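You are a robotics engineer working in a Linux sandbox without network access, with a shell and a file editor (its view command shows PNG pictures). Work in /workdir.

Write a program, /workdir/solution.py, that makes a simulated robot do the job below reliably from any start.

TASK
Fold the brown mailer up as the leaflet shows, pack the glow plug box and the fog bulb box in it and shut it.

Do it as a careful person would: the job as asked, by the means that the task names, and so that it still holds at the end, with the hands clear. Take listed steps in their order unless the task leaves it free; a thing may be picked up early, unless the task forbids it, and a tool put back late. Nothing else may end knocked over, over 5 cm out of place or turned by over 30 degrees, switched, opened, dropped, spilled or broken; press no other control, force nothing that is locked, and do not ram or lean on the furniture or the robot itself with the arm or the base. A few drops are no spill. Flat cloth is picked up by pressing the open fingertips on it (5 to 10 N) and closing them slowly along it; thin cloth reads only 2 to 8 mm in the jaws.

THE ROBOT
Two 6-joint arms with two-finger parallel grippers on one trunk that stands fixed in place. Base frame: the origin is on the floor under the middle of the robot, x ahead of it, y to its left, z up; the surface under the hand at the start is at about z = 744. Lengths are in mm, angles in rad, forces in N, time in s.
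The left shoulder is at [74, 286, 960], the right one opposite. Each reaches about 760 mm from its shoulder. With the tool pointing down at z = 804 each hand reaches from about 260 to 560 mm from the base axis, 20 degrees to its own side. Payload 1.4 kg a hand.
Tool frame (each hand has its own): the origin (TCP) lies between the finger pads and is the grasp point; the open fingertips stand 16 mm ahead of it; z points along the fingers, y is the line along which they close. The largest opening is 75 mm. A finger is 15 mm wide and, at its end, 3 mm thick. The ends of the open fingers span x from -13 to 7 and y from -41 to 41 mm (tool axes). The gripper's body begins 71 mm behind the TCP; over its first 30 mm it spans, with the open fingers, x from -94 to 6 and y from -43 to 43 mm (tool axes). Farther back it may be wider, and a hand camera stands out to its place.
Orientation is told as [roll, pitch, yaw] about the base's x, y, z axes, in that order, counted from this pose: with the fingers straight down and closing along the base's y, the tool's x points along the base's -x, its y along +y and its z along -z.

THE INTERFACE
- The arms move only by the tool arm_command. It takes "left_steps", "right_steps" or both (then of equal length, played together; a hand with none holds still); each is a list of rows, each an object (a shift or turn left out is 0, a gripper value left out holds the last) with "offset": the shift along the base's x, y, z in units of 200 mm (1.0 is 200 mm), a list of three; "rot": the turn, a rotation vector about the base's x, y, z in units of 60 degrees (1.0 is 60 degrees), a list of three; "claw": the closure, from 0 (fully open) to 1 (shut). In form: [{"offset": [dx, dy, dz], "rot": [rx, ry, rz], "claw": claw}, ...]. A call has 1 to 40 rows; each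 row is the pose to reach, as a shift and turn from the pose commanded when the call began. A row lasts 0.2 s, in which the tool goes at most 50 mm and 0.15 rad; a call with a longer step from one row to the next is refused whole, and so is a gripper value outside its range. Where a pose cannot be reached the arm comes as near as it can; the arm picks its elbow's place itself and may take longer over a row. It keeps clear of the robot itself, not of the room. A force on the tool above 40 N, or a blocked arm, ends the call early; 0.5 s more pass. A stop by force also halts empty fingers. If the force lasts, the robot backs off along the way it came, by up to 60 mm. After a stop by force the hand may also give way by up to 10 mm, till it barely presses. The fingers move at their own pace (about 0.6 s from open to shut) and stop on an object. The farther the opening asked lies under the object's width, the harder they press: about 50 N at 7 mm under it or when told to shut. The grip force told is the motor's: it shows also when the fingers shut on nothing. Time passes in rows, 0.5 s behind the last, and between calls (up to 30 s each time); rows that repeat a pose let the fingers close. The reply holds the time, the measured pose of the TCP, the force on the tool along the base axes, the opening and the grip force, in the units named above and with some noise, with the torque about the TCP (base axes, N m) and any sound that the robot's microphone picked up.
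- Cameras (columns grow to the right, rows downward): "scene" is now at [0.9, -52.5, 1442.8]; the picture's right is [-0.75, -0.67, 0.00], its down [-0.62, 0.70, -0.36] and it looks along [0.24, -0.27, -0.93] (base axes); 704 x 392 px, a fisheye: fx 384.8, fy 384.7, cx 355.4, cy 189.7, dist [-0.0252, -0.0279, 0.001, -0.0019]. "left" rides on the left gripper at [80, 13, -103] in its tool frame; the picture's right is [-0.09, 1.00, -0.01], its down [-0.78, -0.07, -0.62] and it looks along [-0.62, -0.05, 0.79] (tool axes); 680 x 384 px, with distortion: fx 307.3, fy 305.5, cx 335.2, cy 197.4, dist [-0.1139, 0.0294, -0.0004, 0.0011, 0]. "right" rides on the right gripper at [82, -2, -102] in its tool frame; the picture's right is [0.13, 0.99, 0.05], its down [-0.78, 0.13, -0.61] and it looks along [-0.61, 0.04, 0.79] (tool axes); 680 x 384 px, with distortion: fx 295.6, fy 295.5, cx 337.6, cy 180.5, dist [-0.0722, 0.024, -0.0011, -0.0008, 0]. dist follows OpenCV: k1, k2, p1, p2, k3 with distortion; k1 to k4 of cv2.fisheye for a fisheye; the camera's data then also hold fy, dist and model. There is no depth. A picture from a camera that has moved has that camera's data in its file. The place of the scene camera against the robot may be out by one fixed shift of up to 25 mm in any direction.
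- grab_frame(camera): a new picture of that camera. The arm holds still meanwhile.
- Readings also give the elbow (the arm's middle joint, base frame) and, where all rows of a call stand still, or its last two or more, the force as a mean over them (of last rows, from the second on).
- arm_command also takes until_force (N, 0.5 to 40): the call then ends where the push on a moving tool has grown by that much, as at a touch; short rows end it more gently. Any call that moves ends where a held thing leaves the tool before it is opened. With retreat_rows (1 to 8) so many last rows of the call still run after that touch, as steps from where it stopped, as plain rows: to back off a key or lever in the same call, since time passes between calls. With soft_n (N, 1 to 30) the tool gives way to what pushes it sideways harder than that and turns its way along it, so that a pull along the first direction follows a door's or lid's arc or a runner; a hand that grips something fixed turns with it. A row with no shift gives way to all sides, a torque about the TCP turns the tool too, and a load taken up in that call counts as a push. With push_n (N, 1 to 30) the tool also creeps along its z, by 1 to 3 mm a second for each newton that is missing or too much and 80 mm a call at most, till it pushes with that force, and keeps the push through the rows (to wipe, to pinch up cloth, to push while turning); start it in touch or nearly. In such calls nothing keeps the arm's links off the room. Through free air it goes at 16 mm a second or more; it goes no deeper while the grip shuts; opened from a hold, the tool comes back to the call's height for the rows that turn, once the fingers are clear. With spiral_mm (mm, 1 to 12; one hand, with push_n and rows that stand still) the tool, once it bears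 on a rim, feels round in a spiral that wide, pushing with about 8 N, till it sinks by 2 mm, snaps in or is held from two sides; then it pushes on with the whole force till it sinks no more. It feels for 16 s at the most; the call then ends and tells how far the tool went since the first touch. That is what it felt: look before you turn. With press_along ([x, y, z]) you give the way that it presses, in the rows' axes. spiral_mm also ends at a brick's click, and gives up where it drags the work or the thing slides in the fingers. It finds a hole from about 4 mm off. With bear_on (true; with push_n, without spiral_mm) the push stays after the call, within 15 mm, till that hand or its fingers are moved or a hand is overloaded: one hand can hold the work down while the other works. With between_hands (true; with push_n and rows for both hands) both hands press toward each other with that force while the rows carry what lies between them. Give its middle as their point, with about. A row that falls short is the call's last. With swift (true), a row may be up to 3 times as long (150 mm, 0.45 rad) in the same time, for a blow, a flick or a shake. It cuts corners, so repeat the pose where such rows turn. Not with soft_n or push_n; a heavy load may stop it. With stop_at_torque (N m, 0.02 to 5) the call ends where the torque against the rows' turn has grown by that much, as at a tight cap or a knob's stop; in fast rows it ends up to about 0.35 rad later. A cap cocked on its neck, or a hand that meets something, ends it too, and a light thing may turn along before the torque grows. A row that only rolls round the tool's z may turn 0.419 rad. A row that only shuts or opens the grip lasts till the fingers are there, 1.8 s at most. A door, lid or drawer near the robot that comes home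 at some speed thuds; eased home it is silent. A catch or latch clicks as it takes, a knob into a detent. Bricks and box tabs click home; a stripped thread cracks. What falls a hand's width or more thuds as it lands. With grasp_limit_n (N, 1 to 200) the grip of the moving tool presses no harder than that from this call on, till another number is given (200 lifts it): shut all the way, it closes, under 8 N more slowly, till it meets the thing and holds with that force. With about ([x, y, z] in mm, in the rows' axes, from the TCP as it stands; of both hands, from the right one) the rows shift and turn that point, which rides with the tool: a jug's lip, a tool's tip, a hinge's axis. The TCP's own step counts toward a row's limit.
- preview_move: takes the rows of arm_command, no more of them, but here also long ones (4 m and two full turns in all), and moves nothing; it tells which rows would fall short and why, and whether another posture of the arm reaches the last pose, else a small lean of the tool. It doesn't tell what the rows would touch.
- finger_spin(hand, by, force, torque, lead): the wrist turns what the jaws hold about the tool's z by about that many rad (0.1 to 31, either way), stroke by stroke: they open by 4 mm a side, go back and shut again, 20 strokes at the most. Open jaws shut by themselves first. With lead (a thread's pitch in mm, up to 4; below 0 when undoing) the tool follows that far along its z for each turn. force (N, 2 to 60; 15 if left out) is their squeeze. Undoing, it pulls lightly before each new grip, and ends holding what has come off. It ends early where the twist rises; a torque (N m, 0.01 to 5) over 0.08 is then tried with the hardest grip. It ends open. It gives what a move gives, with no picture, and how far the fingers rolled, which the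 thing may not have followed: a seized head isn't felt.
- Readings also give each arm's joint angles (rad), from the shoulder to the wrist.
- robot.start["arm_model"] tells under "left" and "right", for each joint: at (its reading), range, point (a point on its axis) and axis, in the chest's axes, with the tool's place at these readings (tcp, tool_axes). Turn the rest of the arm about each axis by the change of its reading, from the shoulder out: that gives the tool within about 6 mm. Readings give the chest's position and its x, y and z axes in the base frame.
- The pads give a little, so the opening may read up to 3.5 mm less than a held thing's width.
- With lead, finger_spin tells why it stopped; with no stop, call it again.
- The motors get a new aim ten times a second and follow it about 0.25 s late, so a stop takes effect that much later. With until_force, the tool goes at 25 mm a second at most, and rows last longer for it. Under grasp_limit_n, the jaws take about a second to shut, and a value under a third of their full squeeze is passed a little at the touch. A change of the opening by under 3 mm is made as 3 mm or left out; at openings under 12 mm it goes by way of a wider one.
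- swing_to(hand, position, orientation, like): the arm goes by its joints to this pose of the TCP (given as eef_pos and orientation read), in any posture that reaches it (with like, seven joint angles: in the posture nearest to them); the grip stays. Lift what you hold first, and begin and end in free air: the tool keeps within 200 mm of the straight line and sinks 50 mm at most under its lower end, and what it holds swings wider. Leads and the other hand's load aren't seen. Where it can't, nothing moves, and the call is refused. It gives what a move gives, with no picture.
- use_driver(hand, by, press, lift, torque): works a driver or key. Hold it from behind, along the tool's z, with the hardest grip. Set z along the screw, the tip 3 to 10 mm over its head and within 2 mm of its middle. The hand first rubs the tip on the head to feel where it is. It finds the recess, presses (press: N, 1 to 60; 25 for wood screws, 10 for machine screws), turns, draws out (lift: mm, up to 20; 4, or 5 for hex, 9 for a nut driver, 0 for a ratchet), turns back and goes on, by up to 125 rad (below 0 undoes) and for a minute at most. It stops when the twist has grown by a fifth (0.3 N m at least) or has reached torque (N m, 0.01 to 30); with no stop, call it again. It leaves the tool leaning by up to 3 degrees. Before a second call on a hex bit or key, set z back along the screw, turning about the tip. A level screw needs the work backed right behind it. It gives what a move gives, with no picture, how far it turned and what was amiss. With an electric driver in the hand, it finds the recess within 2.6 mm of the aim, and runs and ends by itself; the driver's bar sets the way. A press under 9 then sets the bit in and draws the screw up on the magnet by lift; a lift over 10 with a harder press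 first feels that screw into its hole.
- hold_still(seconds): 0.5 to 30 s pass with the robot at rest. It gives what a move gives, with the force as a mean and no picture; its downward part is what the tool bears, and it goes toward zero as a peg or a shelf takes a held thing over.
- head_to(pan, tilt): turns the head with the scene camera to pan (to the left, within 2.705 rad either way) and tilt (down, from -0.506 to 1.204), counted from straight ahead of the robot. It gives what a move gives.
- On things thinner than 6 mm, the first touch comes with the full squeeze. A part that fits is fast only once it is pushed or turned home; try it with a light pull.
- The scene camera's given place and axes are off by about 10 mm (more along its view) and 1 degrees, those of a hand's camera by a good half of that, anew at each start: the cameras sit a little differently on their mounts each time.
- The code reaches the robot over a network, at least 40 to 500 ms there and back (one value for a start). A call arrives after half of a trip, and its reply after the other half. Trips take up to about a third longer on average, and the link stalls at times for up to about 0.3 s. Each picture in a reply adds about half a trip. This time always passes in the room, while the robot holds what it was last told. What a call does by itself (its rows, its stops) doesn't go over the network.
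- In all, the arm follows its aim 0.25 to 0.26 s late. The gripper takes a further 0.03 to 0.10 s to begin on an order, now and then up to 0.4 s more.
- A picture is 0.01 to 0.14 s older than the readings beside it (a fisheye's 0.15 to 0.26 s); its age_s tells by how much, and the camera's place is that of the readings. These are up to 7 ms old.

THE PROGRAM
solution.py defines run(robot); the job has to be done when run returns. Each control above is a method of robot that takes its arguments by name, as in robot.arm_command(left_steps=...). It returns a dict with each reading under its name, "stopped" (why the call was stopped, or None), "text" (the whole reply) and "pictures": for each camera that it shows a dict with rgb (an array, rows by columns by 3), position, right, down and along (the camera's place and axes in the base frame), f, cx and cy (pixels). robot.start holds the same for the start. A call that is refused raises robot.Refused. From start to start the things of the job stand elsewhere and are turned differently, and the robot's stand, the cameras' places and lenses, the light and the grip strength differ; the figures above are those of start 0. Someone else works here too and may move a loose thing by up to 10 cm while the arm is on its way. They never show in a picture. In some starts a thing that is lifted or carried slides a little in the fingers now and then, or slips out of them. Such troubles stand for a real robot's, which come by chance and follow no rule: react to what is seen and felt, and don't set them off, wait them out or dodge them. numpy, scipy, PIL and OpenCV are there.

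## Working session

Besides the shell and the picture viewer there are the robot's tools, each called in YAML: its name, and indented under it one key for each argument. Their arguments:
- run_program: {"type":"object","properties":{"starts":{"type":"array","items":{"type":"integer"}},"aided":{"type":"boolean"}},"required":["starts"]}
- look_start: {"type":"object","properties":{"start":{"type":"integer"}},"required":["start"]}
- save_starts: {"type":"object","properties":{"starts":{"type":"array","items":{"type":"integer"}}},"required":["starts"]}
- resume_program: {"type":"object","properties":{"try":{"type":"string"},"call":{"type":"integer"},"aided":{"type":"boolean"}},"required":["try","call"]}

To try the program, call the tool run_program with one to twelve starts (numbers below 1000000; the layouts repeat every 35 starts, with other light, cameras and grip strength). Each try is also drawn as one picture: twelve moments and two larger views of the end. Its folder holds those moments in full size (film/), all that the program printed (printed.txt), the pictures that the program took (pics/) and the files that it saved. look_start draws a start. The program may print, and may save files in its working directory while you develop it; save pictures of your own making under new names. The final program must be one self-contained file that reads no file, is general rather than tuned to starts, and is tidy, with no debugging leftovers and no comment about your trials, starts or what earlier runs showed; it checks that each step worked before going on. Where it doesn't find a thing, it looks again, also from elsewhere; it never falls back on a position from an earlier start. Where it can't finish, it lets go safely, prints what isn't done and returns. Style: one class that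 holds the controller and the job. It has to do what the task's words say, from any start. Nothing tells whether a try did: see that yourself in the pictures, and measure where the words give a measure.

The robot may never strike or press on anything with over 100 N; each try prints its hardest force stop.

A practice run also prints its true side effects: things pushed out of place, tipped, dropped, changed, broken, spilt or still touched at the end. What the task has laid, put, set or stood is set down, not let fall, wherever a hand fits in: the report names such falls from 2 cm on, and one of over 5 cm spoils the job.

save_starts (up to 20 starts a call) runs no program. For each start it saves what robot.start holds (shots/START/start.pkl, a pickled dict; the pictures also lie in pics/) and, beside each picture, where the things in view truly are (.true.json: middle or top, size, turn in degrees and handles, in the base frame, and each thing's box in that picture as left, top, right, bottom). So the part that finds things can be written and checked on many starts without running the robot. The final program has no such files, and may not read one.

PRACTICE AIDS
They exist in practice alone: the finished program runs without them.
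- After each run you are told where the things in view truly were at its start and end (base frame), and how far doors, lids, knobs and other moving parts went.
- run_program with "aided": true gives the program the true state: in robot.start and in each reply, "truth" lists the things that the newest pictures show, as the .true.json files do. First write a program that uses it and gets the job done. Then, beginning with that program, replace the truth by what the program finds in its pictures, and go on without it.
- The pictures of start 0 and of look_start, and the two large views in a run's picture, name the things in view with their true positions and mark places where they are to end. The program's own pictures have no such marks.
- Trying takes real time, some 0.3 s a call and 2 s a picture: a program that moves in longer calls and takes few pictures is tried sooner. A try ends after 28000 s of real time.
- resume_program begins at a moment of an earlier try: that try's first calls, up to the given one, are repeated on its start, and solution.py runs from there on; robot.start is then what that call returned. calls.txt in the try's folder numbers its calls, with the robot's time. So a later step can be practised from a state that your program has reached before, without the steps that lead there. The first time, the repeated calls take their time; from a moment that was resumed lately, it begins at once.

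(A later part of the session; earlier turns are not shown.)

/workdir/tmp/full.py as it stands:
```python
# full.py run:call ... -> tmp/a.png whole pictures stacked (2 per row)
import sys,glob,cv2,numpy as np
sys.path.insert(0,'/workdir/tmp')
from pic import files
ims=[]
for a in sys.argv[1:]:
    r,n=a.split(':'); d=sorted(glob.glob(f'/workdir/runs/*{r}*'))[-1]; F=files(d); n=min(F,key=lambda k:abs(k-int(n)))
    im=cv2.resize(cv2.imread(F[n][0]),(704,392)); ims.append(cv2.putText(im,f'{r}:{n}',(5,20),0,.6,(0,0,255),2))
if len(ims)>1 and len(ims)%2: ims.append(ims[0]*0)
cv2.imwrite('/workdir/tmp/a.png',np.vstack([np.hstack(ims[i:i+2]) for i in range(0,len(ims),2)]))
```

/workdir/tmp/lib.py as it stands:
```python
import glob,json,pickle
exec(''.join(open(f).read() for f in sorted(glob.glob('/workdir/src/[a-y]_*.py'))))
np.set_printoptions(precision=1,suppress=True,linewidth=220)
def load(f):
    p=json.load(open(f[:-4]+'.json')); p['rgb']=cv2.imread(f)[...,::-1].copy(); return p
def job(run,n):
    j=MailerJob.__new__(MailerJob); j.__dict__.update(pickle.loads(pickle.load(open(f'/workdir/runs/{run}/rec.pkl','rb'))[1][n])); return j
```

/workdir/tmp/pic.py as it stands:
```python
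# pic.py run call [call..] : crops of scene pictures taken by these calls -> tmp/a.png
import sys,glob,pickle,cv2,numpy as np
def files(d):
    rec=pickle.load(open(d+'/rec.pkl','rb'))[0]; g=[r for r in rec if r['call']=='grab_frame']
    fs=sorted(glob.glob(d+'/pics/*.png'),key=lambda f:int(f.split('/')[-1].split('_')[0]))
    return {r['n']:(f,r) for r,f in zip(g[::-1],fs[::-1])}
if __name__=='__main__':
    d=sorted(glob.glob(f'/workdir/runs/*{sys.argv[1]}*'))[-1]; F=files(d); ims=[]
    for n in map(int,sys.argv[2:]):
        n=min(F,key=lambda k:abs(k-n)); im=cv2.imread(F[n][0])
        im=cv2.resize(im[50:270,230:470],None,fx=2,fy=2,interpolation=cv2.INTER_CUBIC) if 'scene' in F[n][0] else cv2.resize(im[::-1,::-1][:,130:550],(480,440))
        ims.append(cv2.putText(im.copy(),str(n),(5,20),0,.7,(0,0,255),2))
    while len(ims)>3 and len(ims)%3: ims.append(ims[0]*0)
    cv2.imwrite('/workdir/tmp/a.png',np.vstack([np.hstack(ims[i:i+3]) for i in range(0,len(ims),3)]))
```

run_program:
  starts: [40,42,48,61,63,64,65,66,68,44]
  aided: true

```text
start 40: the program ran to its end; ended at 1178 s after 440 calls; force stops 1, the hardest at 44 N; side effects: none; picture: runs/099_start40/film.png
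truly, at the start (base frame, mm): brown mailer middle [391.0, -142.0, 748.0], turned 179.0 degrees; glow plug box middle [214.0, -415.0, 759.0], turned -144.0 degrees; brown mailer inside top [391.0, -146.0, 749.0], turned 179.0 degrees; fog bulb box middle [615.0, 74.0, 760.0], turned -71.0 degrees; brown mailer right lid wing middle [282.0, -306.0, 748.0], turned to 0.0 degrees (shut 90.0, open 0.0); brown mailer lid middle [388.0, -307.0, 748.0], turned to -0.0 degrees (shut 90.0, open 0.0); brown mailer right back ear middle [270.0, -222.0, 748.0], turned to 0.0 degrees (shut 90.0, open 0.0); brown mailer tuck flap middle [387.0, -385.0, 748.0], turned to -0.0 degrees (shut 90.0, open 0.0); brown mailer back wall middle [390.0, -225.0, 748.0], turned to -0.0 degrees (shut 90.0, open 0.0); brown mailer right outer wall middle [266.0, -140.0, 748.0], turned to -0.0 degrees (shut 90.0, open 0.0); brown mailer right wall top middle [236.0, -140.0, 748.0], turned to -0.0 degrees (shut 90.0, open 0.0); brown mailer left lid wing middle [495.0, -310.0, 748.0], turned to 0.0 degrees (shut 90.0, open 0.0); brown mailer right inner wall middle [207.0, -139.0, 748.0], turned to -0.0 degrees (shut 90.0, open 0.0); brown mailer left back ear middle [509.0, -226.0, 748.0], turned to 0.0 degrees (shut 90.0, open 0.0); brown mailer right front ear middle [273.0, -59.0, 748.0], turned to -0.0 degrees (shut 90.0, open 0.0); brown mailer front wall middle [393.0, -60.0, 748.0], turned to 0.0 degrees (shut 90.0, open 0.0)
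truly, at the end (base frame, mm): brown mailer middle [408.0, -15.0, 748.0], turned -84.0 degrees; brown mailer inside top [412.0, -15.0, 749.0], turned -84.0 degrees; brown mailer right wall top middle [418.0, -110.0, 801.0], turned to 88.6 degrees (shut 90.0, open 0.0); brown mailer right outer wall middle [418.0, -113.0, 775.0], turned to 89.5 degrees (shut 90.0, open 0.0); brown mailer right inner wall middle [417.0, -106.0, 775.0], turned to 90.6 degrees (shut 90.0, open 0.0); brown mailer left wall top middle [399.0, 80.0, 801.0], turned to 87.9 degrees (shut 90.0, open 0.0); brown mailer right lid wing middle [417.0, -102.0, 779.0], turned to 88.8 degrees (shut 90.0, open 0.0); brown mailer left outer wall middle [399.0, 83.0, 775.0], turned to 89.5 degrees (shut 90.0, open 0.0); brown mailer left lid wing middle [400.0, 71.0, 779.0], turned to 90.3 degrees (shut 90.0, open 0.0); brown mailer front wall middle [352.0, -21.0, 774.0], turned to 89.3 degrees (shut 90.0, open 0.0); brown mailer tuck flap middle [355.0, -20.0, 773.0], turned to 88.0 degrees (shut 90.0, open 0.0)
truly, parts that move: brown mailer right lid wing turns from 90 (shut) to 0 (open) degrees: 0 at the start, -1.7 to 172 on the way, 88.8 at the end; brown mailer lid turns from 90 (shut) to 0 (open) degrees: -0 at the start, -15.8 to 91.5 on the way, 91.5 at the end; brown mailer right back ear turns from 90 (shut) to 0 (open) degrees: 0 at the start, -3.6 to 172 on the way, 89.5 at the end; brown mailer tuck flap turns from 90 (shut) to 0 (open) degrees: -0 at the start, -1.2 to 130.6 on the way, 88 at the end; brown mailer back wall turns from 90 (shut) to 0 (open) degrees: -0 at the start, -0.6 to 92.4 on the way, 90.9 at the end; brown mailer right outer wall turns from 90 (shut) to 0 (open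) degrees: -0 at the start, -0.1 to 90.6 on the way, 89.5 at the end; brown mailer right wall top turns from 90 (shut) to 0 (open) degrees: -0 at the start, -0.2 to 98.3 on the way, 88.6 at the end; brown mailer left lid wing turns from 90 (shut) to 0 (open) degrees: 0 at the start, -0.2 to 172 on the way, 90.3 at the end

start 42: the program ran to its end; ended at 874 s after 340 calls; force stops 0; side effects: none; picture: runs/099_start42/film.png
truly, at the start (base frame, mm): brown mailer middle [391.0, -89.0, 747.0], turned -77.0 degrees; glow plug box middle [381.0, 216.0, 758.0], turned 24.0 degrees; brown mailer inside top [395.0, -88.0, 748.0], turned -77.0 degrees; fog bulb box middle [411.0, -465.0, 759.0], turned 66.0 degrees; brown mailer left front ear middle [284.0, 9.0, 747.0], turned to -0.0 degrees (shut 90.0, open 0.0); brown mailer left outer wall middle [362.0, 33.0, 747.0], turned to -0.0 degrees (shut 90.0, open 0.0); brown mailer left wall top middle [355.0, 62.0, 747.0], turned to 0.0 degrees (shut 90.0, open 0.0); brown mailer left inner wall middle [348.0, 90.0, 747.0], turned to 0.0 degrees (shut 90.0, open 0.0); brown mailer front wall middle [311.0, -108.0, 747.0], turned to 0.0 degrees (shut 90.0, open 0.0); brown mailer left back ear middle [443.0, 46.0, 747.0], turned to 0.0 degrees (shut 90.0, open 0.0); brown mailer right front ear middle [339.0, -224.0, 747.0], turned to -0.0 degrees (shut 90.0, open 0.0); brown mailer right outer wall middle [420.0, -211.0, 747.0], turned to -0.0 degrees (shut 90.0, open 0.0); brown mailer back wall middle [472.0, -70.0, 747.0], turned to -0.0 degrees (shut 90.0, open 0.0); brown mailer right wall top middle [427.0, -240.0, 747.0], turned to 0.0 degrees (shut 90.0, open 0.0); brown mailer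 right inner wall middle [434.0, -268.0, 747.0], turned to 0.0 degrees (shut 90.0, open 0.0); brown mailer left lid wing middle [528.0, 53.0, 747.0], turned to 0.0 degrees (shut 90.0, open 0.0)
truly, at the end (base frame, mm): brown mailer middle [430.0, -6.0, 747.0], turned -89.0 degrees; brown mailer right wall top middle [431.0, -101.0, 800.0], turned to 89.9 degrees (shut 90.0, open 0.0); brown mailer left wall top middle [429.0, 89.0, 800.0], turned to 90.6 degrees (shut 90.0, open 0.0); brown mailer right outer wall middle [431.0, -105.0, 773.0], turned to 89.5 degrees (shut 90.0, open 0.0); brown mailer right inner wall middle [431.0, -97.0, 774.0], turned to 89.4 degrees (shut 90.0, open 0.0); brown mailer left outer wall middle [428.0, 92.0, 773.0], turned to 89.5 degrees (shut 90.0, open 0.0); brown mailer left lid wing middle [428.0, 81.0, 778.0], turned to 88.8 degrees (shut 90.0, open 0.0)
truly, parts that move: brown mailer left front ear turns from 90 (shut) to 0 (open) degrees: -0 at the start, -0 to 172 on the way, 89.5 at the end; brown mailer left outer wall turns from 90 (shut) to 0 (open) degrees: -0 at the start, -0 to 90.5 on the way, 89.5 at the end; brown mailer left wall top turns from 90 (shut) to 0 (open) degrees: 0 at the start, 0 to 99.1 on the way, 90.6 at the end; brown mailer left inner wall turns from 90 (shut) to 0 (open) degrees: 0 at the start, 0 to 111.3 on the way, 88.6 at the end; brown mailer front wall turns from 90 (shut) to 0 (open) degrees: 0 at the start, 0 to 92.2 on the way, 89 at the end; brown mailer left back ear turns from 90 (shut) to 0 (open) degrees: 0 at the start, -3 to 172 on the way, 89.5 at the end; brown mailer right front ear turns from 90 (shut) to 0 (open) degrees: -0 at the start, -0 to 172 on the way,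 89.5 at the end; brown mailer right outer wall turns from 90 (shut) to 0 (open) degrees: -0 at the start, -0.1 to 90.5 on the way, 89.5 at the end

start 48: the program ran to its end; ended at 861 s after 366 calls; force stops 0; side effects: none; picture: runs/099_start48/film.png
truly, at the start (base frame, mm): brown mailer middle [372.0, 133.0, 740.0], turned -112.0 degrees; glow plug box middle [412.0, 588.0, 751.0], turned 84.0 degrees; brown mailer inside top [375.0, 131.0, 741.0], turned -112.0 degrees; fog bulb box middle [545.0, -161.0, 753.0], turned -115.0 degrees; brown mailer left front ear middle [339.0, 274.0, 740.0], turned to -0.0 degrees (shut 90.0, open 0.0); brown mailer front wall middle [295.0, 163.0, 740.0], turned to 0.0 degrees (shut 90.0, open 0.0); brown mailer left outer wall middle [417.0, 249.0, 740.0], turned to -0.0 degrees (shut 90.0, open 0.0); brown mailer left wall top middle [428.0, 277.0, 740.0], turned to 0.0 degrees (shut 90.0, open 0.0); brown mailer left inner wall middle [439.0, 304.0, 740.0], turned to 0.0 degrees (shut 90.0, open 0.0); brown mailer left back ear middle [491.0, 214.0, 740.0], turned to 0.0 degrees (shut 90.0, open 0.0); brown mailer right front ear middle [252.0, 51.0, 740.0], turned to -0.0 degrees (shut 90.0, open 0.0); brown mailer back wall middle [449.0, 102.0, 740.0], turned to -0.0 degrees (shut 90.0, open 0.0); brown mailer right outer wall middle [326.0, 16.0, 740.0], turned to -0.0 degrees (shut 90.0, open 0.0); brown mailer right wall top middle [315.0, -11.0, 740.0], turned to 0.0 degrees (shut 90.0, open 0.0); brown mailer left lid wing middle [565.0, 171.0, 740.0], turned to 0.0 degrees (shut 90.0, open 0.0); brown mailer right back ear middle [404.0, -9.0, 740.0], turned to 0.0 degrees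 (shut 90.0, open 0.0)
truly, at the end (base frame, mm): brown mailer middle [423.0, 2.0, 740.0], turned -88.0 degrees; brown mailer right wall top middle [426.0, -94.0, 793.0], turned to 90.2 degrees (shut 90.0, open 0.0); brown mailer left wall top middle [421.0, 97.0, 793.0], turned to 88.6 degrees (shut 90.0, open 0.0); brown mailer right outer wall middle [426.0, -97.0, 766.0], turned to 89.5 degrees (shut 90.0, open 0.0); brown mailer left outer wall middle [421.0, 100.0, 766.0], turned to 89.5 degrees (shut 90.0, open 0.0); brown mailer right inner wall middle [426.0, -90.0, 767.0], turned to 89.0 degrees (shut 90.0, open 0.0); brown mailer right lid wing middle [425.0, -84.0, 771.0], turned to 94.5 degrees (shut 90.0, open 0.0); brown mailer left lid wing middle [421.0, 89.0, 771.0], turned to 88.8 degrees (shut 90.0, open 0.0)
truly, parts that move: brown mailer left front ear turns from 90 (shut) to 0 (open) degrees: -0 at the start, -0 to 172 on the way, 89.5 at the end; brown mailer front wall turns from 90 (shut) to 0 (open) degrees: 0 at the start, 0 to 91.9 on the way, 89.1 at the end; brown mailer left outer wall turns from 90 (shut) to 0 (open) degrees: -0 at the start, -0 to 90.5 on the way, 89.5 at the end; brown mailer left wall top turns from 90 (shut) to 0 (open) degrees: 0 at the start, 0 to 99.1 on the way, 88.6 at the end; brown mailer left inner wall turns from 90 (shut) to 0 (open) degrees: 0 at the start, 0 to 105.1 on the way, 90.7 at the end; brown mailer left back ear turns from 90 (shut) to 0 (open) degrees: 0 at the start, -1.3 to 172 on the way, 89.5 at the end; brown mailer right front ear turns from 90 (shut) to 0 (open) degrees: -0 at the start, -0 to 172 on the way, 89.5 at the end; brown mailer back wall turns from 90 (shut) to 0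 (open) degrees: -0 at the start, -0.5 to 92.4 on the way, 91.4 at the end
Setback: a box has slipped out of the jaws.

start 61: the program ran to its end; ended at 990 s after 382 calls; force stops 0; side effects: none; picture: runs/099_start61/film.png
truly, at the start (base frame, mm): brown mailer middle [480.0, -37.0, 742.0], turned -22.0 degrees; glow plug box middle [433.0, -273.0, 754.0], turned 112.0 degrees; brown mailer inside top [482.0, -33.0, 744.0], turned -22.0 degrees; fog bulb box middle [493.0, 328.0, 754.0], turned 53.0 degrees; brown mailer left back ear middle [399.0, 83.0, 742.0], turned to 0.0 degrees (shut 90.0, open 0.0); brown mailer left inner wall middle [309.0, 31.0, 742.0], turned to 0.0 degrees (shut 90.0, open 0.0); brown mailer left wall top middle [336.0, 21.0, 742.0], turned to 0.0 degrees (shut 90.0, open 0.0); brown mailer left front ear middle [339.0, -68.0, 742.0], turned to -0.0 degrees (shut 90.0, open 0.0); brown mailer left outer wall middle [364.0, 9.0, 742.0], turned to -0.0 degrees (shut 90.0, open 0.0); brown mailer left lid wing middle [443.0, 156.0, 742.0], turned to 0.0 degrees (shut 90.0, open 0.0); brown mailer front wall middle [449.0, -114.0, 742.0], turned to 0.0 degrees (shut 90.0, open 0.0); brown mailer back wall middle [511.0, 40.0, 742.0], turned to -0.0 degrees (shut 90.0, open 0.0); brown mailer lid middle [541.0, 116.0, 742.0], turned to -0.0 degrees (shut 90.0, open 0.0); brown mailer tuck flap middle [570.0, 188.0, 742.0], turned to -0.0 degrees (shut 90.0, open 0.0); brown mailer right front ear middle [561.0, -157.0, 742.0], turned to -0.0 degrees (shut 90.0, open 0.0); brown mailer right outer wall middle [596.0, -83.0, 742.0], turned to -0.0 degrees (shut 90.0, open 0.0)
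truly, at the end (base frame, mm): brown mailer middle [436.0, -5.0, 742.0], turned -89.0 degrees; brown mailer inside top [440.0, -5.0, 744.0], turned -89.0 degrees; brown mailer left wall top middle [434.0, 90.0, 795.0], turned to 87.2 degrees (shut 90.0, open 0.0); brown mailer right wall top middle [437.0, -100.0, 795.0], turned to 89.1 degrees (shut 90.0, open 0.0); brown mailer left outer wall middle [434.0, 94.0, 769.0], turned to 89.5 degrees (shut 90.0, open 0.0); brown mailer left lid wing middle [434.0, 82.0, 774.0], turned to 88.8 degrees (shut 90.0, open 0.0); brown mailer right outer wall middle [437.0, -103.0, 769.0], turned to 89.5 degrees (shut 90.0, open 0.0); brown mailer right inner wall middle [437.0, -96.0, 769.0], turned to 90.1 degrees (shut 90.0, open 0.0); brown mailer right lid wing middle [437.0, -92.0, 774.0], turned to 88.8 degrees (shut 90.0, open 0.0)
truly, parts that move: brown mailer left back ear turns from 90 (shut) to 0 (open) degrees: 0 at the start, -1.3 to 172 on the way, 89.5 at the end; brown mailer left inner wall turns from 90 (shut) to 0 (open) degrees: 0 at the start, 0 to 109.2 on the way, 92 at the end; brown mailer left wall top turns from 90 (shut) to 0 (open) degrees: 0 at the start, 0 to 97.9 on the way, 87.2 at the end; brown mailer left front ear turns from 90 (shut) to 0 (open) degrees: -0 at the start, -0 to 172 on the way, 89.5 at the end; brown mailer left outer wall turns from 90 (shut) to 0 (open) degrees: -0 at the start, -0 to 90.5 on the way, 89.5 at the end; brown mailer left lid wing turns from 90 (shut) to 0 (open) degrees: 0 at the start, -0.1 to 172 on the way, 88.8 at the end; brown mailer front wall turns from 90 (shut) to 0 (open) degrees: 0 at the start, 0 to 91.7 on the way, 89 at the end; brown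 mailer back wall turns from 90 (shut) to 0 (open) degrees: -0 at the start, -0.6 to 91.5 on the way, 91.4 at the end
Setback: the lid does not stay shut.

start 63: the program ran to its end; ended at 870 s after 377 calls; force stops 0; side effects: none; picture: runs/099_start63/film.png
truly, at the start (base frame, mm): brown mailer middle [478.0, 106.0, 739.0], turned 163.0 degrees; glow plug box middle [527.0, -344.0, 750.0], turned -35.0 degrees; brown mailer inside top [477.0, 102.0, 740.0], turned 163.0 degrees; fog bulb box middle [350.0, 380.0, 751.0], turned -25.0 degrees; brown mailer tuck flap middle [408.0, -126.0, 739.0], turned to -0.0 degrees (shut 90.0, open 0.0); brown mailer right front ear middle [387.0, 218.0, 739.0], turned to -0.0 degrees (shut 90.0, open 0.0); brown mailer right inner wall middle [301.0, 159.0, 739.0], turned to 0.0 degrees (shut 90.0, open 0.0); brown mailer right wall top middle [329.0, 150.0, 739.0], turned to 0.0 degrees (shut 90.0, open 0.0)
truly, at the end (base frame, mm): brown mailer middle [435.0, 3.0, 739.0], turned -89.0 degrees; brown mailer right wall top middle [437.0, -92.0, 792.0], turned to 86.3 degrees (shut 90.0, open 0.0); brown mailer left wall top middle [432.0, 98.0, 792.0], turned to 85.6 degrees (shut 90.0, open 0.0); brown mailer right outer wall middle [437.0, -96.0, 766.0], turned to 89.5 degrees (shut 90.0, open 0.0); brown mailer left outer wall middle [432.0, 101.0, 766.0], turned to 89.5 degrees (shut 90.0, open 0.0); brown mailer right inner wall middle [437.0, -88.0, 766.0], turned to 92.9 degrees (shut 90.0, open 0.0); brown mailer right lid wing middle [437.0, -84.0, 770.0], turned to 88.8 degrees (shut 90.0, open 0.0); brown mailer left lid wing middle [433.0, 90.0, 770.0], turned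 to 88.8 degrees (shut 90.0, open 0.0)
truly, parts that move: brown mailer tuck flap turns from 90 (shut) to 0 (open) degrees: -0 at the start, -1.3 to 126.3 on the way, 88 at the end; brown mailer right front ear turns from 90 (shut) to 0 (open) degrees: -0 at the start, -0 to 172 on the way, 89.5 at the end; brown mailer right inner wall turns from 90 (shut) to 0 (open) degrees: 0 at the start, 0 to 109.7 on the way, 92.9 at the end; brown mailer right wall top turns from 90 (shut) to 0 (open) degrees: 0 at the start, -0.2 to 98.7 on the way, 86.3 at the end; brown mailer right outer wall turns from 90 (shut) to 0 (open) degrees: -0 at the start, -0.1 to 90.5 on the way, 89.5 at the end; brown mailer front wall turns from 90 (shut) to 0 (open) degrees: 0 at the start, 0 to 91.8 on the way, 89.3 at the end; brown mailer right back ear turns from 90 (shut) to 0 (open) degrees: 0 at the start, -3.4 to 172 on the way, 89.5 at the end; brown mailer right lid wing turns from 90 (shut) to 0 (open) degrees: 0 at the start, -0.5 to 172 on the way, 88.8 at the end

start 64: the program ran to its end; ended at 695 s after 252 calls; force stops 0; side effects: none; picture: runs/099_start64/film.png
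truly, at the start (base frame, mm): brown mailer middle [410.0, -109.0, 742.0], turned 18.0 degrees; glow plug box middle [415.0, 352.0, 754.0], turned -29.0 degrees; brown mailer inside top [408.0, -105.0, 744.0], turned 18.0 degrees; fog bulb box middle [326.0, -336.0, 755.0], turned -94.0 degrees; brown mailer left front ear middle [321.0, -224.0, 742.0], turned to -0.0 degrees (shut 90.0, open 0.0); brown mailer left outer wall middle [291.0, -147.0, 742.0], turned to -0.0 degrees (shut 90.0, open 0.0); brown mailer left wall top middle [262.0, -157.0, 742.0], turned to 0.0 degrees (shut 90.0, open 0.0); brown mailer front wall middle [435.0, -188.0, 742.0], turned to 0.0 degrees (shut 90.0, open 0.0); brown mailer left lid wing middle [258.0, 16.0, 742.0], turned to 0.0 degrees (shut 90.0, open 0.0); brown mailer tuck flap middle [335.0, 121.0, 742.0], turned to -0.0 degrees (shut 90.0, open 0.0); brown mailer left inner wall middle [234.0, -166.0, 742.0], turned to 0.0 degrees (shut 90.0, open 0.0); brown mailer lid middle [359.0, 47.0, 742.0], turned to -0.0 degrees (shut 90.0, open 0.0); brown mailer left back ear middle [271.0, -68.0, 742.0], turned to 0.0 degrees (shut 90.0, open 0.0); brown mailer back wall middle [384.0, -30.0, 742.0], turned to -0.0 degrees (shut 90.0, open 0.0); brown mailer right lid wing middle [460.0, 81.0, 742.0], turned to 0.0 degrees (shut 90.0, open 0.0); brown mailer right front ear middle [549.0, -150.0, 742.0], turned to -0.0 degrees (shut 90.0, open 0.0)
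truly, at the end (base frame, mm): brown mailer middle [418.0, 5.0, 742.0], turned -93.0 degrees; glow plug box middle [360.0, 392.0, 754.0], turned 0.0 degrees; brown mailer inside top [422.0, 5.0, 744.0], turned -93.0 degrees; fog bulb box middle [368.0, -386.0, 755.0], turned 0.0 degrees; brown mailer right inner wall middle [409.0, -179.0, 743.0], turned to 0.1 degrees (shut 90.0, open 0.0); brown mailer left front ear middle [347.0, 129.0, 756.0], turned to 0.0 degrees (shut 90.0, open 0.0); brown mailer left inner wall middle [427.0, 189.0, 742.0], turned to -0.0 degrees (shut 90.0, open 0.0); brown mailer right front ear middle [346.0, -102.0, 772.0], turned to 51.6 degrees (shut 90.0, open 0.0); brown mailer right wall top middle [410.0, -149.0, 742.0], turned to 0.7 degrees (shut 90.0, open 0.0); brown mailer left wall top middle [426.0, 160.0, 742.0], turned to 0.1 degrees (shut 90.0, open 0.0); brown mailer right outer wall middle [412.0, -120.0, 742.0], turned to -0.0 degrees (shut 90.0, open 0.0); brown mailer left outer wall middle [424.0, 130.0, 742.0], turned to 0.0 degrees (shut 90.0, open 0.0); brown mailer right back ear middle [492.0, -118.0, 753.0], turned to 0.0 degrees (shut 90.0, open 0.0); brown mailer left back ear middle [504.0, 121.0, 753.0], turned to 0.2 degrees (shut 90.0, open 0.0)
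truly, parts that move: brown mailer left front ear turns from 90 (shut) to 0 (open) degrees: -0 at the start, -0 to -0 on the way, 0 at the end; brown mailer left outer wall turns from 90 (shut) to 0 (open) degrees: -0 at the start, -0 to 0.6 on the way, 0 at the end; brown mailer left wall top turns from 90 (shut) to 0 (open) degrees: 0 at the start, 0 to 0.1 on the way, 0.1 at the end; brown mailer front wall turns from 90 (shut) to 0 (open) degrees: 0 at the start, 0 to 81.2 on the way, 33 at the end; brown mailer left lid wing turns from 90 (shut) to 0 (open) degrees: 0 at the start, -2.6 to 0.2 on the way, -1.5 at the end; brown mailer tuck flap turns from 90 (shut) to 0 (open) degrees: -0 at the start, -0 to 0.1 on the way, 0.1 at the end; brown mailer left inner wall turns from 90 (shut) to 0 (open) degrees: 0 at the start, 0 to 0 on the way, -0 at the end; brown mailer lid turns from 90 (shut) to 0 (open) degrees: -0 at the start, -2.6 to 10.7 on the way, -2.1 at the end
Setback: the back wall does not stay upright.
Setback: the back wall does not stay upright.
Setback: the back wall does not stay upright.
Setback: the back wall does not stay upright.
Setback: the back wall does not stay upright.

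start 65: the program ran to its end; ended at 69 s after 60 calls; force stops 0; side effects: none; picture: runs/099_start65/film.png
truly, at the start (base frame, mm): brown mailer middle [382.0, 126.0, 735.0], turned -125.0 degrees; glow plug box middle [318.0, 349.0, 748.0], turned 107.0 degrees; brown mailer inside top [385.0, 124.0, 737.0], turned -125.0 degrees; fog bulb box middle [450.0, -249.0, 747.0], turned 63.0 degrees; brown mailer left front ear middle [385.0, 271.0, 735.0], turned to -0.0 degrees (shut 90.0, open 0.0); brown mailer left outer wall middle [454.0, 228.0, 735.0], turned to -0.0 degrees (shut 90.0, open 0.0); brown mailer left wall top middle [472.0, 252.0, 735.0], turned to 0.0 degrees (shut 90.0, open 0.0); brown mailer left inner wall middle [489.0, 276.0, 735.0], turned to 0.0 degrees (shut 90.0, open 0.0); brown mailer front wall middle [314.0, 174.0, 735.0], turned to 0.0 degrees (shut 90.0, open 0.0); brown mailer left back ear middle [518.0, 176.0, 735.0], turned to 0.0 degrees (shut 90.0, open 0.0); brown mailer back wall middle [450.0, 78.0, 735.0], turned to -0.0 degrees (shut 90.0, open 0.0); brown mailer right front ear middle [246.0, 76.0, 735.0], turned to -0.0 degrees (shut 90.0, open 0.0); brown mailer left lid wing middle [578.0, 116.0, 735.0], turned to 0.0 degrees (shut 90.0, open 0.0); brown mailer right outer wall middle [309.0, 24.0, 735.0], turned to -0.0 degrees (shut 90.0, open 0.0); brown mailer lid middle [516.0, 31.0, 735.0], turned to -0.0 degrees (shut 90.0, open 0.0); brown mailer right wall top middle [292.0, 0.0, 735.0], turned to 0.0 degrees (shut 90.0, open 0.0)
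truly, at the end (base frame, mm): brown mailer middle [382.0, 126.0, 735.0], turned -125.0 degrees; glow plug box middle [318.0, 349.0, 748.0], turned 107.0 degrees; brown mailer inside top [385.0, 124.0, 737.0], turned -125.0 degrees; fog bulb box middle [450.0, -249.0, 747.0], turned 63.0 degrees; brown mailer left front ear middle [385.0, 271.0, 735.0], turned to -0.0 degrees (shut 90.0, open 0.0); brown mailer front wall middle [314.0, 174.0, 735.0], turned to 0.0 degrees (shut 90.0, open 0.0); brown mailer left outer wall middle [454.0, 228.0, 735.0], turned to -0.0 degrees (shut 90.0, open 0.0); brown mailer left wall top middle [472.0, 252.0, 735.0], turned to 0.0 degrees (shut 90.0, open 0.0); brown mailer left inner wall middle [489.0, 276.0, 735.0], turned to 0.0 degrees (shut 90.0, open 0.0); brown mailer right front ear middle [246.0, 76.0, 735.0], turned to -0.0 degrees (shut 90.0, open 0.0); brown mailer left back ear middle [518.0, 176.0, 735.0], turned to 0.0 degrees (shut 90.0, open 0.0); brown mailer right inner wall middle [275.0, -24.0, 735.0], turned to 0.0 degrees (shut 90.0, open 0.0); brown mailer right outer wall middle [309.0, 24.0, 735.0], turned to -0.0 degrees (shut 90.0, open 0.0)
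truly, parts that move: brown mailer left front ear turns from 90 (shut) to 0 (open) degrees: -0 at the start, -0 to -0 on the way, -0 at the end; brown mailer left outer wall turns from 90 (shut) to 0 (open) degrees: -0 at the start, -0 to -0 on the way, -0 at the end; brown mailer left wall top turns from 90 (shut) to 0 (open) degrees: 0 at the start, 0 to 0 on the way, 0 at the end; brown mailer left inner wall turns from 90 (shut) to 0 (open) degrees: 0 at the start, 0 to 0 on the way, 0 at the end; brown mailer front wall turns from 90 (shut) to 0 (open) degrees: 0 at the start, 0 to 0 on the way, 0 at the end; brown mailer left back ear turns from 90 (shut) to 0 (open) degrees: 0 at the start, 0 to 0 on the way, 0 at the end; brown mailer back wall turns from 90 (shut) to 0 (open) degrees: -0 at the start, -0 to -0 on the way, -0 at the end; brown mailer right front ear turns from 90 (shut) to 0 (open) degrees: -0 at the start, -0 to -0 on the way, -0 at the end
Setback: the flat mailer is nowhere to be seen.
Setback: the flat mailer is nowhere to be seen.
Setback: the flat mailer is nowhere to be seen.
Setback: the flat mailer is nowhere to be seen.
Setback: the flat mailer is nowhere to be seen.

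start 66: the program ran to its end; ended at 894 s after 383 calls; force stops 0; side effects: none; picture: runs/099_start66/film.png
truly, at the start (base frame, mm): brown mailer middle [496.0, -99.0, 740.0], turned 86.0 degrees; glow plug box middle [343.0, -334.0, 752.0], turned 164.0 degrees; brown mailer inside top [492.0, -98.0, 741.0], turned 86.0 degrees; fog bulb box middle [550.0, 162.0, 752.0], turned -45.0 degrees; brown mailer left lid wing middle [323.0, -192.0, 740.0], turned to 0.0 degrees (shut 90.0, open 0.0); brown mailer left back ear middle [406.0, -212.0, 740.0], turned to 0.0 degrees (shut 90.0, open 0.0); brown mailer left inner wall middle [482.0, -282.0, 740.0], turned to 0.0 degrees (shut 90.0, open 0.0); brown mailer left wall top middle [484.0, -253.0, 740.0], turned to 0.0 degrees (shut 90.0, open 0.0); brown mailer left outer wall middle [487.0, -223.0, 740.0], turned to -0.0 degrees (shut 90.0, open 0.0); brown mailer lid middle [332.0, -86.0, 740.0], turned to -0.0 degrees (shut 90.0, open 0.0); brown mailer back wall middle [413.0, -92.0, 740.0], turned to -0.0 degrees (shut 90.0, open 0.0); brown mailer tuck flap middle [254.0, -81.0, 740.0], turned to -0.0 degrees (shut 90.0, open 0.0); brown mailer left front ear middle [568.0, -224.0, 740.0], turned to -0.0 degrees (shut 90.0, open 0.0); brown mailer right lid wing middle [339.0, 20.0, 740.0], turned to 0.0 degrees (shut 90.0, open 0.0); brown mailer front wall middle [578.0, -105.0, 740.0], turned to 0.0 degrees (shut 90.0, open 0.0); brown mailer right back ear middle [423.0, 27.0, 740.0], turned to 0.0 degrees (shut 90.0, open 0.0)
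truly, at the end (base frame, mm): brown mailer middle [433.0, -4.0, 740.0], turned -90.0 degrees; brown mailer right wall top middle [432.0, -100.0, 793.0], turned to 86.7 degrees (shut 90.0, open 0.0); brown mailer left wall top middle [433.0, 91.0, 793.0], turned to 85.0 degrees (shut 90.0, open 0.0); brown mailer right outer wall middle [432.0, -103.0, 766.0], turned to 89.5 degrees (shut 90.0, open 0.0); brown mailer right inner wall middle [432.0, -96.0, 767.0], turned to 92.5 degrees (shut 90.0, open 0.0); brown mailer left outer wall middle [433.0, 94.0, 766.0], turned to 89.5 degrees (shut 90.0, open 0.0); brown mailer right lid wing middle [432.0, -90.0, 771.0], turned to 94.3 degrees (shut 90.0, open 0.0); brown mailer left lid wing middle [433.0, 83.0, 771.0], turned to 88.8 degrees (shut 90.0, open 0.0)
truly, parts that move: brown mailer left lid wing turns from 90 (shut) to 0 (open) degrees: 0 at the start, 0 to 172 on the way, 88.8 at the end; brown mailer left back ear turns from 90 (shut) to 0 (open) degrees: 0 at the start, -1.3 to 172 on the way, 89.5 at the end; brown mailer left inner wall turns from 90 (shut) to 0 (open) degrees: 0 at the start, 0 to 109.5 on the way, 94.2 at the end; brown mailer left wall top turns from 90 (shut) to 0 (open) degrees: 0 at the start, 0 to 98.2 on the way, 85 at the end; brown mailer left outer wall turns from 90 (shut) to 0 (open) degrees: -0 at the start, -0 to 90.5 on the way, 89.5 at the end; brown mailer lid turns from 90 (shut) to 0 (open) degrees: -0 at the start, -16.2 to 91.2 on the way, 91.2 at the end; brown mailer back wall turns from 90 (shut) to 0 (open) degrees: -0 at the start, -0.5 to 92.4 on the way, 91.2 at the end; brown mailer tuck flap turns from 90 (shut) to 0 (open) degrees: -0 at the start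, -1.5 to 124 on the way, 88.3 at the end

start 68: the program ran to its end; ended at 904 s after 386 calls; force stops 0; side effects: none; picture: runs/099_start68/film.png
truly, at the start (base frame, mm): brown mailer middle [456.0, 67.0, 740.0], turned -173.0 degrees; glow plug box middle [358.0, -353.0, 752.0], turned -92.0 degrees; brown mailer inside top [456.0, 63.0, 741.0], turned -173.0 degrees; fog bulb box middle [316.0, 233.0, 751.0], turned 177.0 degrees; brown mailer right front ear middle [327.0, 133.0, 740.0], turned to -0.0 degrees (shut 90.0, open 0.0); brown mailer front wall middle [446.0, 149.0, 740.0], turned to 0.0 degrees (shut 90.0, open 0.0); brown mailer right outer wall middle [332.0, 51.0, 740.0], turned to -0.0 degrees (shut 90.0, open 0.0); brown mailer right wall top middle [302.0, 48.0, 740.0], turned to 0.0 degrees (shut 90.0, open 0.0); brown mailer right lid wing middle [371.0, -111.0, 740.0], turned to 0.0 degrees (shut 90.0, open 0.0); brown mailer right inner wall middle [273.0, 44.0, 740.0], turned to 0.0 degrees (shut 90.0, open 0.0); brown mailer right back ear middle [347.0, -29.0, 740.0], turned to 0.0 degrees (shut 90.0, open 0.0); brown mailer left front ear middle [565.0, 162.0, 740.0], turned to -0.0 degrees (shut 90.0, open 0.0); brown mailer lid middle [476.0, -97.0, 740.0], turned to -0.0 degrees (shut 90.0, open 0.0); brown mailer tuck flap middle [485.0, -174.0, 740.0], turned to -0.0 degrees (shut 90.0, open 0.0); brown mailer back wall middle [466.0, -16.0, 740.0], turned to -0.0 degrees (shut 90.0, open 0.0); brown mailer left outer wall middle [580.0, 82.0, 740.0], turned to -0.0 degrees (shut 90.0, open 0.0)
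truly, at the end (base frame, mm): brown mailer right front ear middle [402.0, -93.0, 765.0], turned to 89.5 degrees (shut 90.0, open 0.0); brown mailer left wall top middle [429.0, 98.0, 793.0], turned to 87.2 degrees (shut 90.0, open 0.0); brown mailer right wall top middle [435.0, -92.0, 793.0], turned to 85.8 degrees (shut 90.0, open 0.0); brown mailer left outer wall middle [429.0, 102.0, 766.0], turned to 89.5 degrees (shut 90.0, open 0.0); brown mailer right outer wall middle [435.0, -95.0, 766.0], turned to 89.5 degrees (shut 90.0, open 0.0); brown mailer right inner wall middle [434.0, -88.0, 767.0], turned to 93.4 degrees (shut 90.0, open 0.0); brown mailer left lid wing middle [429.0, 91.0, 771.0], turned to 88.8 degrees (shut 90.0, open 0.0); brown mailer right lid wing middle [434.0, -82.0, 771.0], turned to 94.7 degrees (shut 90.0, open 0.0)
truly, parts that move: brown mailer right front ear turns from 90 (shut) to 0 (open) degrees: -0 at the start, -0 to 172 on the way, 89.5 at the end; brown mailer front wall turns from 90 (shut) to 0 (open) degrees: 0 at the start, 0 to 92.3 on the way, 89.1 at the end; brown mailer right outer wall turns from 90 (shut) to 0 (open) degrees: -0 at the start, -0.1 to 90.5 on the way, 89.5 at the end; brown mailer right wall top turns from 90 (shut) to 0 (open) degrees: 0 at the start, -0.1 to 98.4 on the way, 85.8 at the end; brown mailer right lid wing turns from 90 (shut) to 0 (open) degrees: 0 at the start, -1.5 to 172 on the way, 94.7 at the end; brown mailer right inner wall turns from 90 (shut) to 0 (open) degrees: 0 at the start, 0 to 111.6 on the way, 93.4 at the end; brown mailer right back ear turns from 90 (shut) to 0 (open) degrees: 0 at the start, -4 to 172 on the way, 89.5 at the end; brown mailer left front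 ear turns from 90 (shut) to 0 (open) degrees: -0 at the start, -0 to 172 on the way, 91.2 at the end

start 44: the program ran to its end; ended at 869 s after 341 calls; force stops 1, the hardest at 40 N; side effects: none; picture: runs/099_start44/film.png
truly, at the start (base frame, mm): brown mailer middle [363.0, 35.0, 742.0], turned -84.0 degrees; glow plug box middle [418.0, -255.0, 753.0], turned -132.0 degrees; brown mailer inside top [367.0, 36.0, 743.0], turned -84.0 degrees; fog bulb box middle [499.0, 424.0, 755.0], turned 6.0 degrees; brown mailer left wall top middle [347.0, 189.0, 742.0], turned to 0.0 degrees (shut 90.0, open 0.0); brown mailer left outer wall middle [350.0, 160.0, 742.0], turned to -0.0 degrees (shut 90.0, open 0.0); brown mailer right front ear middle [294.0, -92.0, 742.0], turned to -0.0 degrees (shut 90.0, open 0.0); brown mailer left inner wall middle [344.0, 219.0, 742.0], turned to 0.0 degrees (shut 90.0, open 0.0); brown mailer right outer wall middle [376.0, -89.0, 742.0], turned to -0.0 degrees (shut 90.0, open 0.0); brown mailer right wall top middle [379.0, -119.0, 742.0], turned to 0.0 degrees (shut 90.0, open 0.0); brown mailer left back ear middle [432.0, 163.0, 742.0], turned to 0.0 degrees (shut 90.0, open 0.0); brown mailer left front ear middle [269.0, 146.0, 742.0], turned to -0.0 degrees (shut 90.0, open 0.0); brown mailer right inner wall middle [382.0, -148.0, 742.0], turned to 0.0 degrees (shut 90.0, open 0.0); brown mailer front wall middle [281.0, 27.0, 742.0], turned to 0.0 degrees (shut 90.0, open 0.0); brown mailer right back ear middle [457.0, -75.0, 742.0], turned to 0.0 degrees (shut 90.0, open 0.0); brown mailer back wall middle [446.0, 44.0, 742.0], turned to -0.0 degrees (shut 90.0, open 0.0)
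truly, at the end (base frame, mm): brown mailer left wall top middle [411.0, 98.0, 795.0], turned to 89.3 degrees (shut 90.0, open 0.0); brown mailer right wall top middle [424.0, -92.0, 795.0], turned to 89.8 degrees (shut 90.0, open 0.0); brown mailer left outer wall middle [411.0, 102.0, 769.0], turned to 89.5 degrees (shut 90.0, open 0.0); brown mailer right outer wall middle [424.0, -95.0, 769.0], turned to 89.5 degrees (shut 90.0, open 0.0); brown mailer right inner wall middle [424.0, -88.0, 769.0], turned to 89.4 degrees (shut 90.0, open 0.0); brown mailer left lid wing middle [412.0, 90.0, 773.0], turned to 88.8 degrees (shut 90.0, open 0.0); brown mailer right lid wing middle [424.0, -82.0, 773.0], turned to 94.5 degrees (shut 90.0, open 0.0)
truly, parts that move: brown mailer left wall top turns from 90 (shut) to 0 (open) degrees: 0 at the start, 0 to 98.7 on the way, 89.3 at the end; brown mailer left outer wall turns from 90 (shut) to 0 (open) degrees: -0 at the start, -0 to 90.5 on the way, 89.5 at the end; brown mailer right front ear turns from 90 (shut) to 0 (open) degrees: -0 at the start, -0 to 172 on the way, 89.5 at the end; brown mailer left inner wall turns from 90 (shut) to 0 (open) degrees: 0 at the start, 0 to 108.4 on the way, 89.9 at the end; brown mailer right outer wall turns from 90 (shut) to 0 (open) degrees: -0 at the start, -0.1 to 90.5 on the way, 89.5 at the end; brown mailer right wall top turns from 90 (shut) to 0 (open) degrees: 0 at the start, -0.1 to 99.4 on the way, 89.8 at the end; brown mailer left back ear turns from 90 (shut) to 0 (open) degrees: 0 at the start, -1.3 to 172 on the way, 89.5 at the end; brown mailer left front ear turns from 90 (shut) to 0 (open) degrees: -0 at the start, -0 to 172 on the way, 89.5 at the end
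```

```bash
cd /workdir; grep -n "SETBACK\|force on the tool" runs/099_*/log.txt | cut -c1-210; n=$(grep -B1 -m1 SETBACK runs/099_start64/log.txt | head -1 | cut -d' ' -f1); python3 tmp/lg.py 099_start64 $((n-32)) $((n-6))
```

```text
runs/099_start40/log.txt:84:124 l(-163 -28 2) e(11.8 65.9 -0.3) F(4 2 18) w0 r(113 55 -3) e(9.8 -11.3 9.2) F(-3 -2 1) w0 M(25 8 1|46/0)  !! stopped in row 3 (left hand): the force on the tool passed its limit a
runs/099_start44/log.txt:206:225 l(-7 95 16) e(8.5 -16.0 -4.3) F(-2 1 1) w22 M(1 -15 3|2/0) B=88 F=86 lbe=90 lfe=90 liw=90 low=89 lwt=90 row=31 !! stopped in row 3 (left hand): the force on the tool passed its 
runs/099_start48/log.txt:262:SETBACK a box has slipped out of the jaws
runs/099_start61/log.txt:343:SETBACK the lid does not stay shut
runs/099_start64/log.txt:126:SETBACK the back wall does not stay upright
runs/099_start64/log.txt:160:SETBACK the back wall does not stay upright
runs/099_start64/log.txt:181:SETBACK the back wall does not stay upright
runs/099_start64/log.txt:202:SETBACK the back wall does not stay upright
runs/099_start64/log.txt:223:SETBACK the back wall does not stay upright
runs/099_start65/log.txt:4:SETBACK the flat mailer is nowhere to be seen
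runs/099_start65/log.txt:8:SETBACK the flat mailer is nowhere to be seen
runs/099_start65/log.txt:12:SETBACK the flat mailer is nowhere to be seen
runs/099_start65/log.txt:16:SETBACK the flat mailer is nowhere to be seen
runs/099_start65/log.txt:20:SETBACK the flat mailer is nowhere to be seen
120 l(234 46 43) w75 M(-1 1 16|1/14) F=21 rfe=90
121 r(-73 -96 28) w24 M(-5 6 7|-1/4) F=33 rfe=70
122 r(-83 -110 83) w60 rfe=52
123 r(-12 -26 27)
124 r(-61 -29 -19)e(42 1 20)F(-2 -1 24) M(-5 6 2|-1/0) B=5 L=3
125 l(64 47 207) w75 B=80 L=11
126 l(210 116 117) w75 B=34
127 l(130 262 150) w75
128 r(-186 -225 150)
129 look (353 -4|31) u0.00 front:29 back:34 rfe:50
# 4 set the back wall upright @ 129
130 look (353 -4|31) u0.00
131 l(19 60 28) r(-21 -180 31) M(5 2 2|1/0)
132 l(145 -16 -4)e(-11 8 7)F(-3 0 7) r(-89 -153 -3)e(29 -8 9)F(5 0 7) M(69 -26 2|-31/0) B=31
133 l(135 -8 113) r(-60 -161 115)
134 l(-90 290 150) r(-90 -290 150) M(5 9 2|0/0)
135 look (422 3|-1) u0.00
136 r(-6 -146 27) M(3 6 2|1/0)
137 r(-19 -184 -25)e(7 31 24)F(0 -3 29)
138 look (422 3|-1) u0.00
139 l(138 72 51) B=24
140 l(-97 64 99)
141 l(132 63 158)
142 l(-97 64 99)
143 l(132 63 158)
144 l(-97 64 99)
145 l(132 63 158)e(-2 -0 -5)
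146 l(-97 64 99)
```

```bash
cd /workdir && python3 tmp/full.py 099_start65:3 099_start65:5; cat dev/light.py
```

```text
import sys,os; sys.path[:0]=['/workdir/tmp']
from lib import *
def truth(s):
    T={}
    for f in glob.glob(f'/workdir/shots/{s}/pics/*.true.json'):
        d=json.load(open(f)); d=d if isinstance(d,list) else d.get('things',d)
        for t in d: T[t['name'].replace('brown mailer','').strip() or 'M']=t
    return T
def tpose(T):
    piv={'front wall':-56.5,'back wall':56.5,'left outer wall':98j,'right outer wall':-98j}
    a=[complex(*T['M']['centre'][:2])]; b=[0]; th=[]
    for k in piv:
        if k in T: a.append(complex(*T[k]['pivot'][:2])); b.append(piv[k]); th.append(complex(*T[k]['axis'][:2])*1j/piv[k]*abs(piv[k]))
    a=np.array(a);b=np.array(b); t=np.angle(((a-a.mean())*np.conj(b-b.mean())).sum()/1e4+np.mean(th)); c=a.mean()-b.mean()*np.exp(1j*t)
    return flat_pose(c.real,c.imag,T['M']['centre'][2]-1.5,np.degrees(t))
def masks(p,M,m):
    a=np.zeros(p['rgb'].shape[:2],np.uint8); g=np.stack(np.mgrid[-200:360:2.,-300:300:2.],-1).reshape(-1,2)
    sh=np.zeros((280,300),np.uint8)
    for *_,o in PANELS.values(): cv2.fillPoly(sh,[np.int32((o[:,::-1]+(300,200))/2)],1)
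    din=cv2.distanceTransform(sh,cv2.DIST_L2,3).ravel()*2; dout=cv2.distanceTransform(1-sh,cv2.DIST_L2,3).ravel()*2
    px=project(p,stated_camera(p),carry(M,np.c_[g,0*g[:,0]])); ok=np.isfinite(px[:,0])&(px>2).all(1)&(px<np.array(a.shape[::-1])-3).all(1)
    return [tuple(np.int32(px[ok&s][:,::-1]).T) for s in (din>m,(dout>m)&(dout<m+50))]
STARTS=sorted(int(d) for d in os.listdir('/workdir/shots'))
if __name__=='__main__':
    R=[]
    for s in STARTS:
        T=truth(s)
        if 'M' not in T or 'front wall' not in T: continue
        for k in BOX_HUE:
            if k in T and T[k]['tilt']: print(s,T[k])
        M=tpose(T)
        for c in('scene','left','right'):
            p=load(f'/workdir/shots/{s}/pics/000_{c}.png'); i,o=masks(p,M,25); rgb=cv2.GaussianBlur(p['rgb'].astype('f'),(0,0),1)
            if len(i[0])<3000: continue
            a,b=rgb[i],rgb[o]; a=a[a.mean(1)>.75*np.percentile(a.mean(1),80)]
            R.append((s,c,np.median(a,0),np.percentile(a,90,0),np.median(b[b.mean(1)>.35*np.median(a)],0)))
    pickle.dump(R,open('/workdir/tmp/light.pkl','wb'))
```

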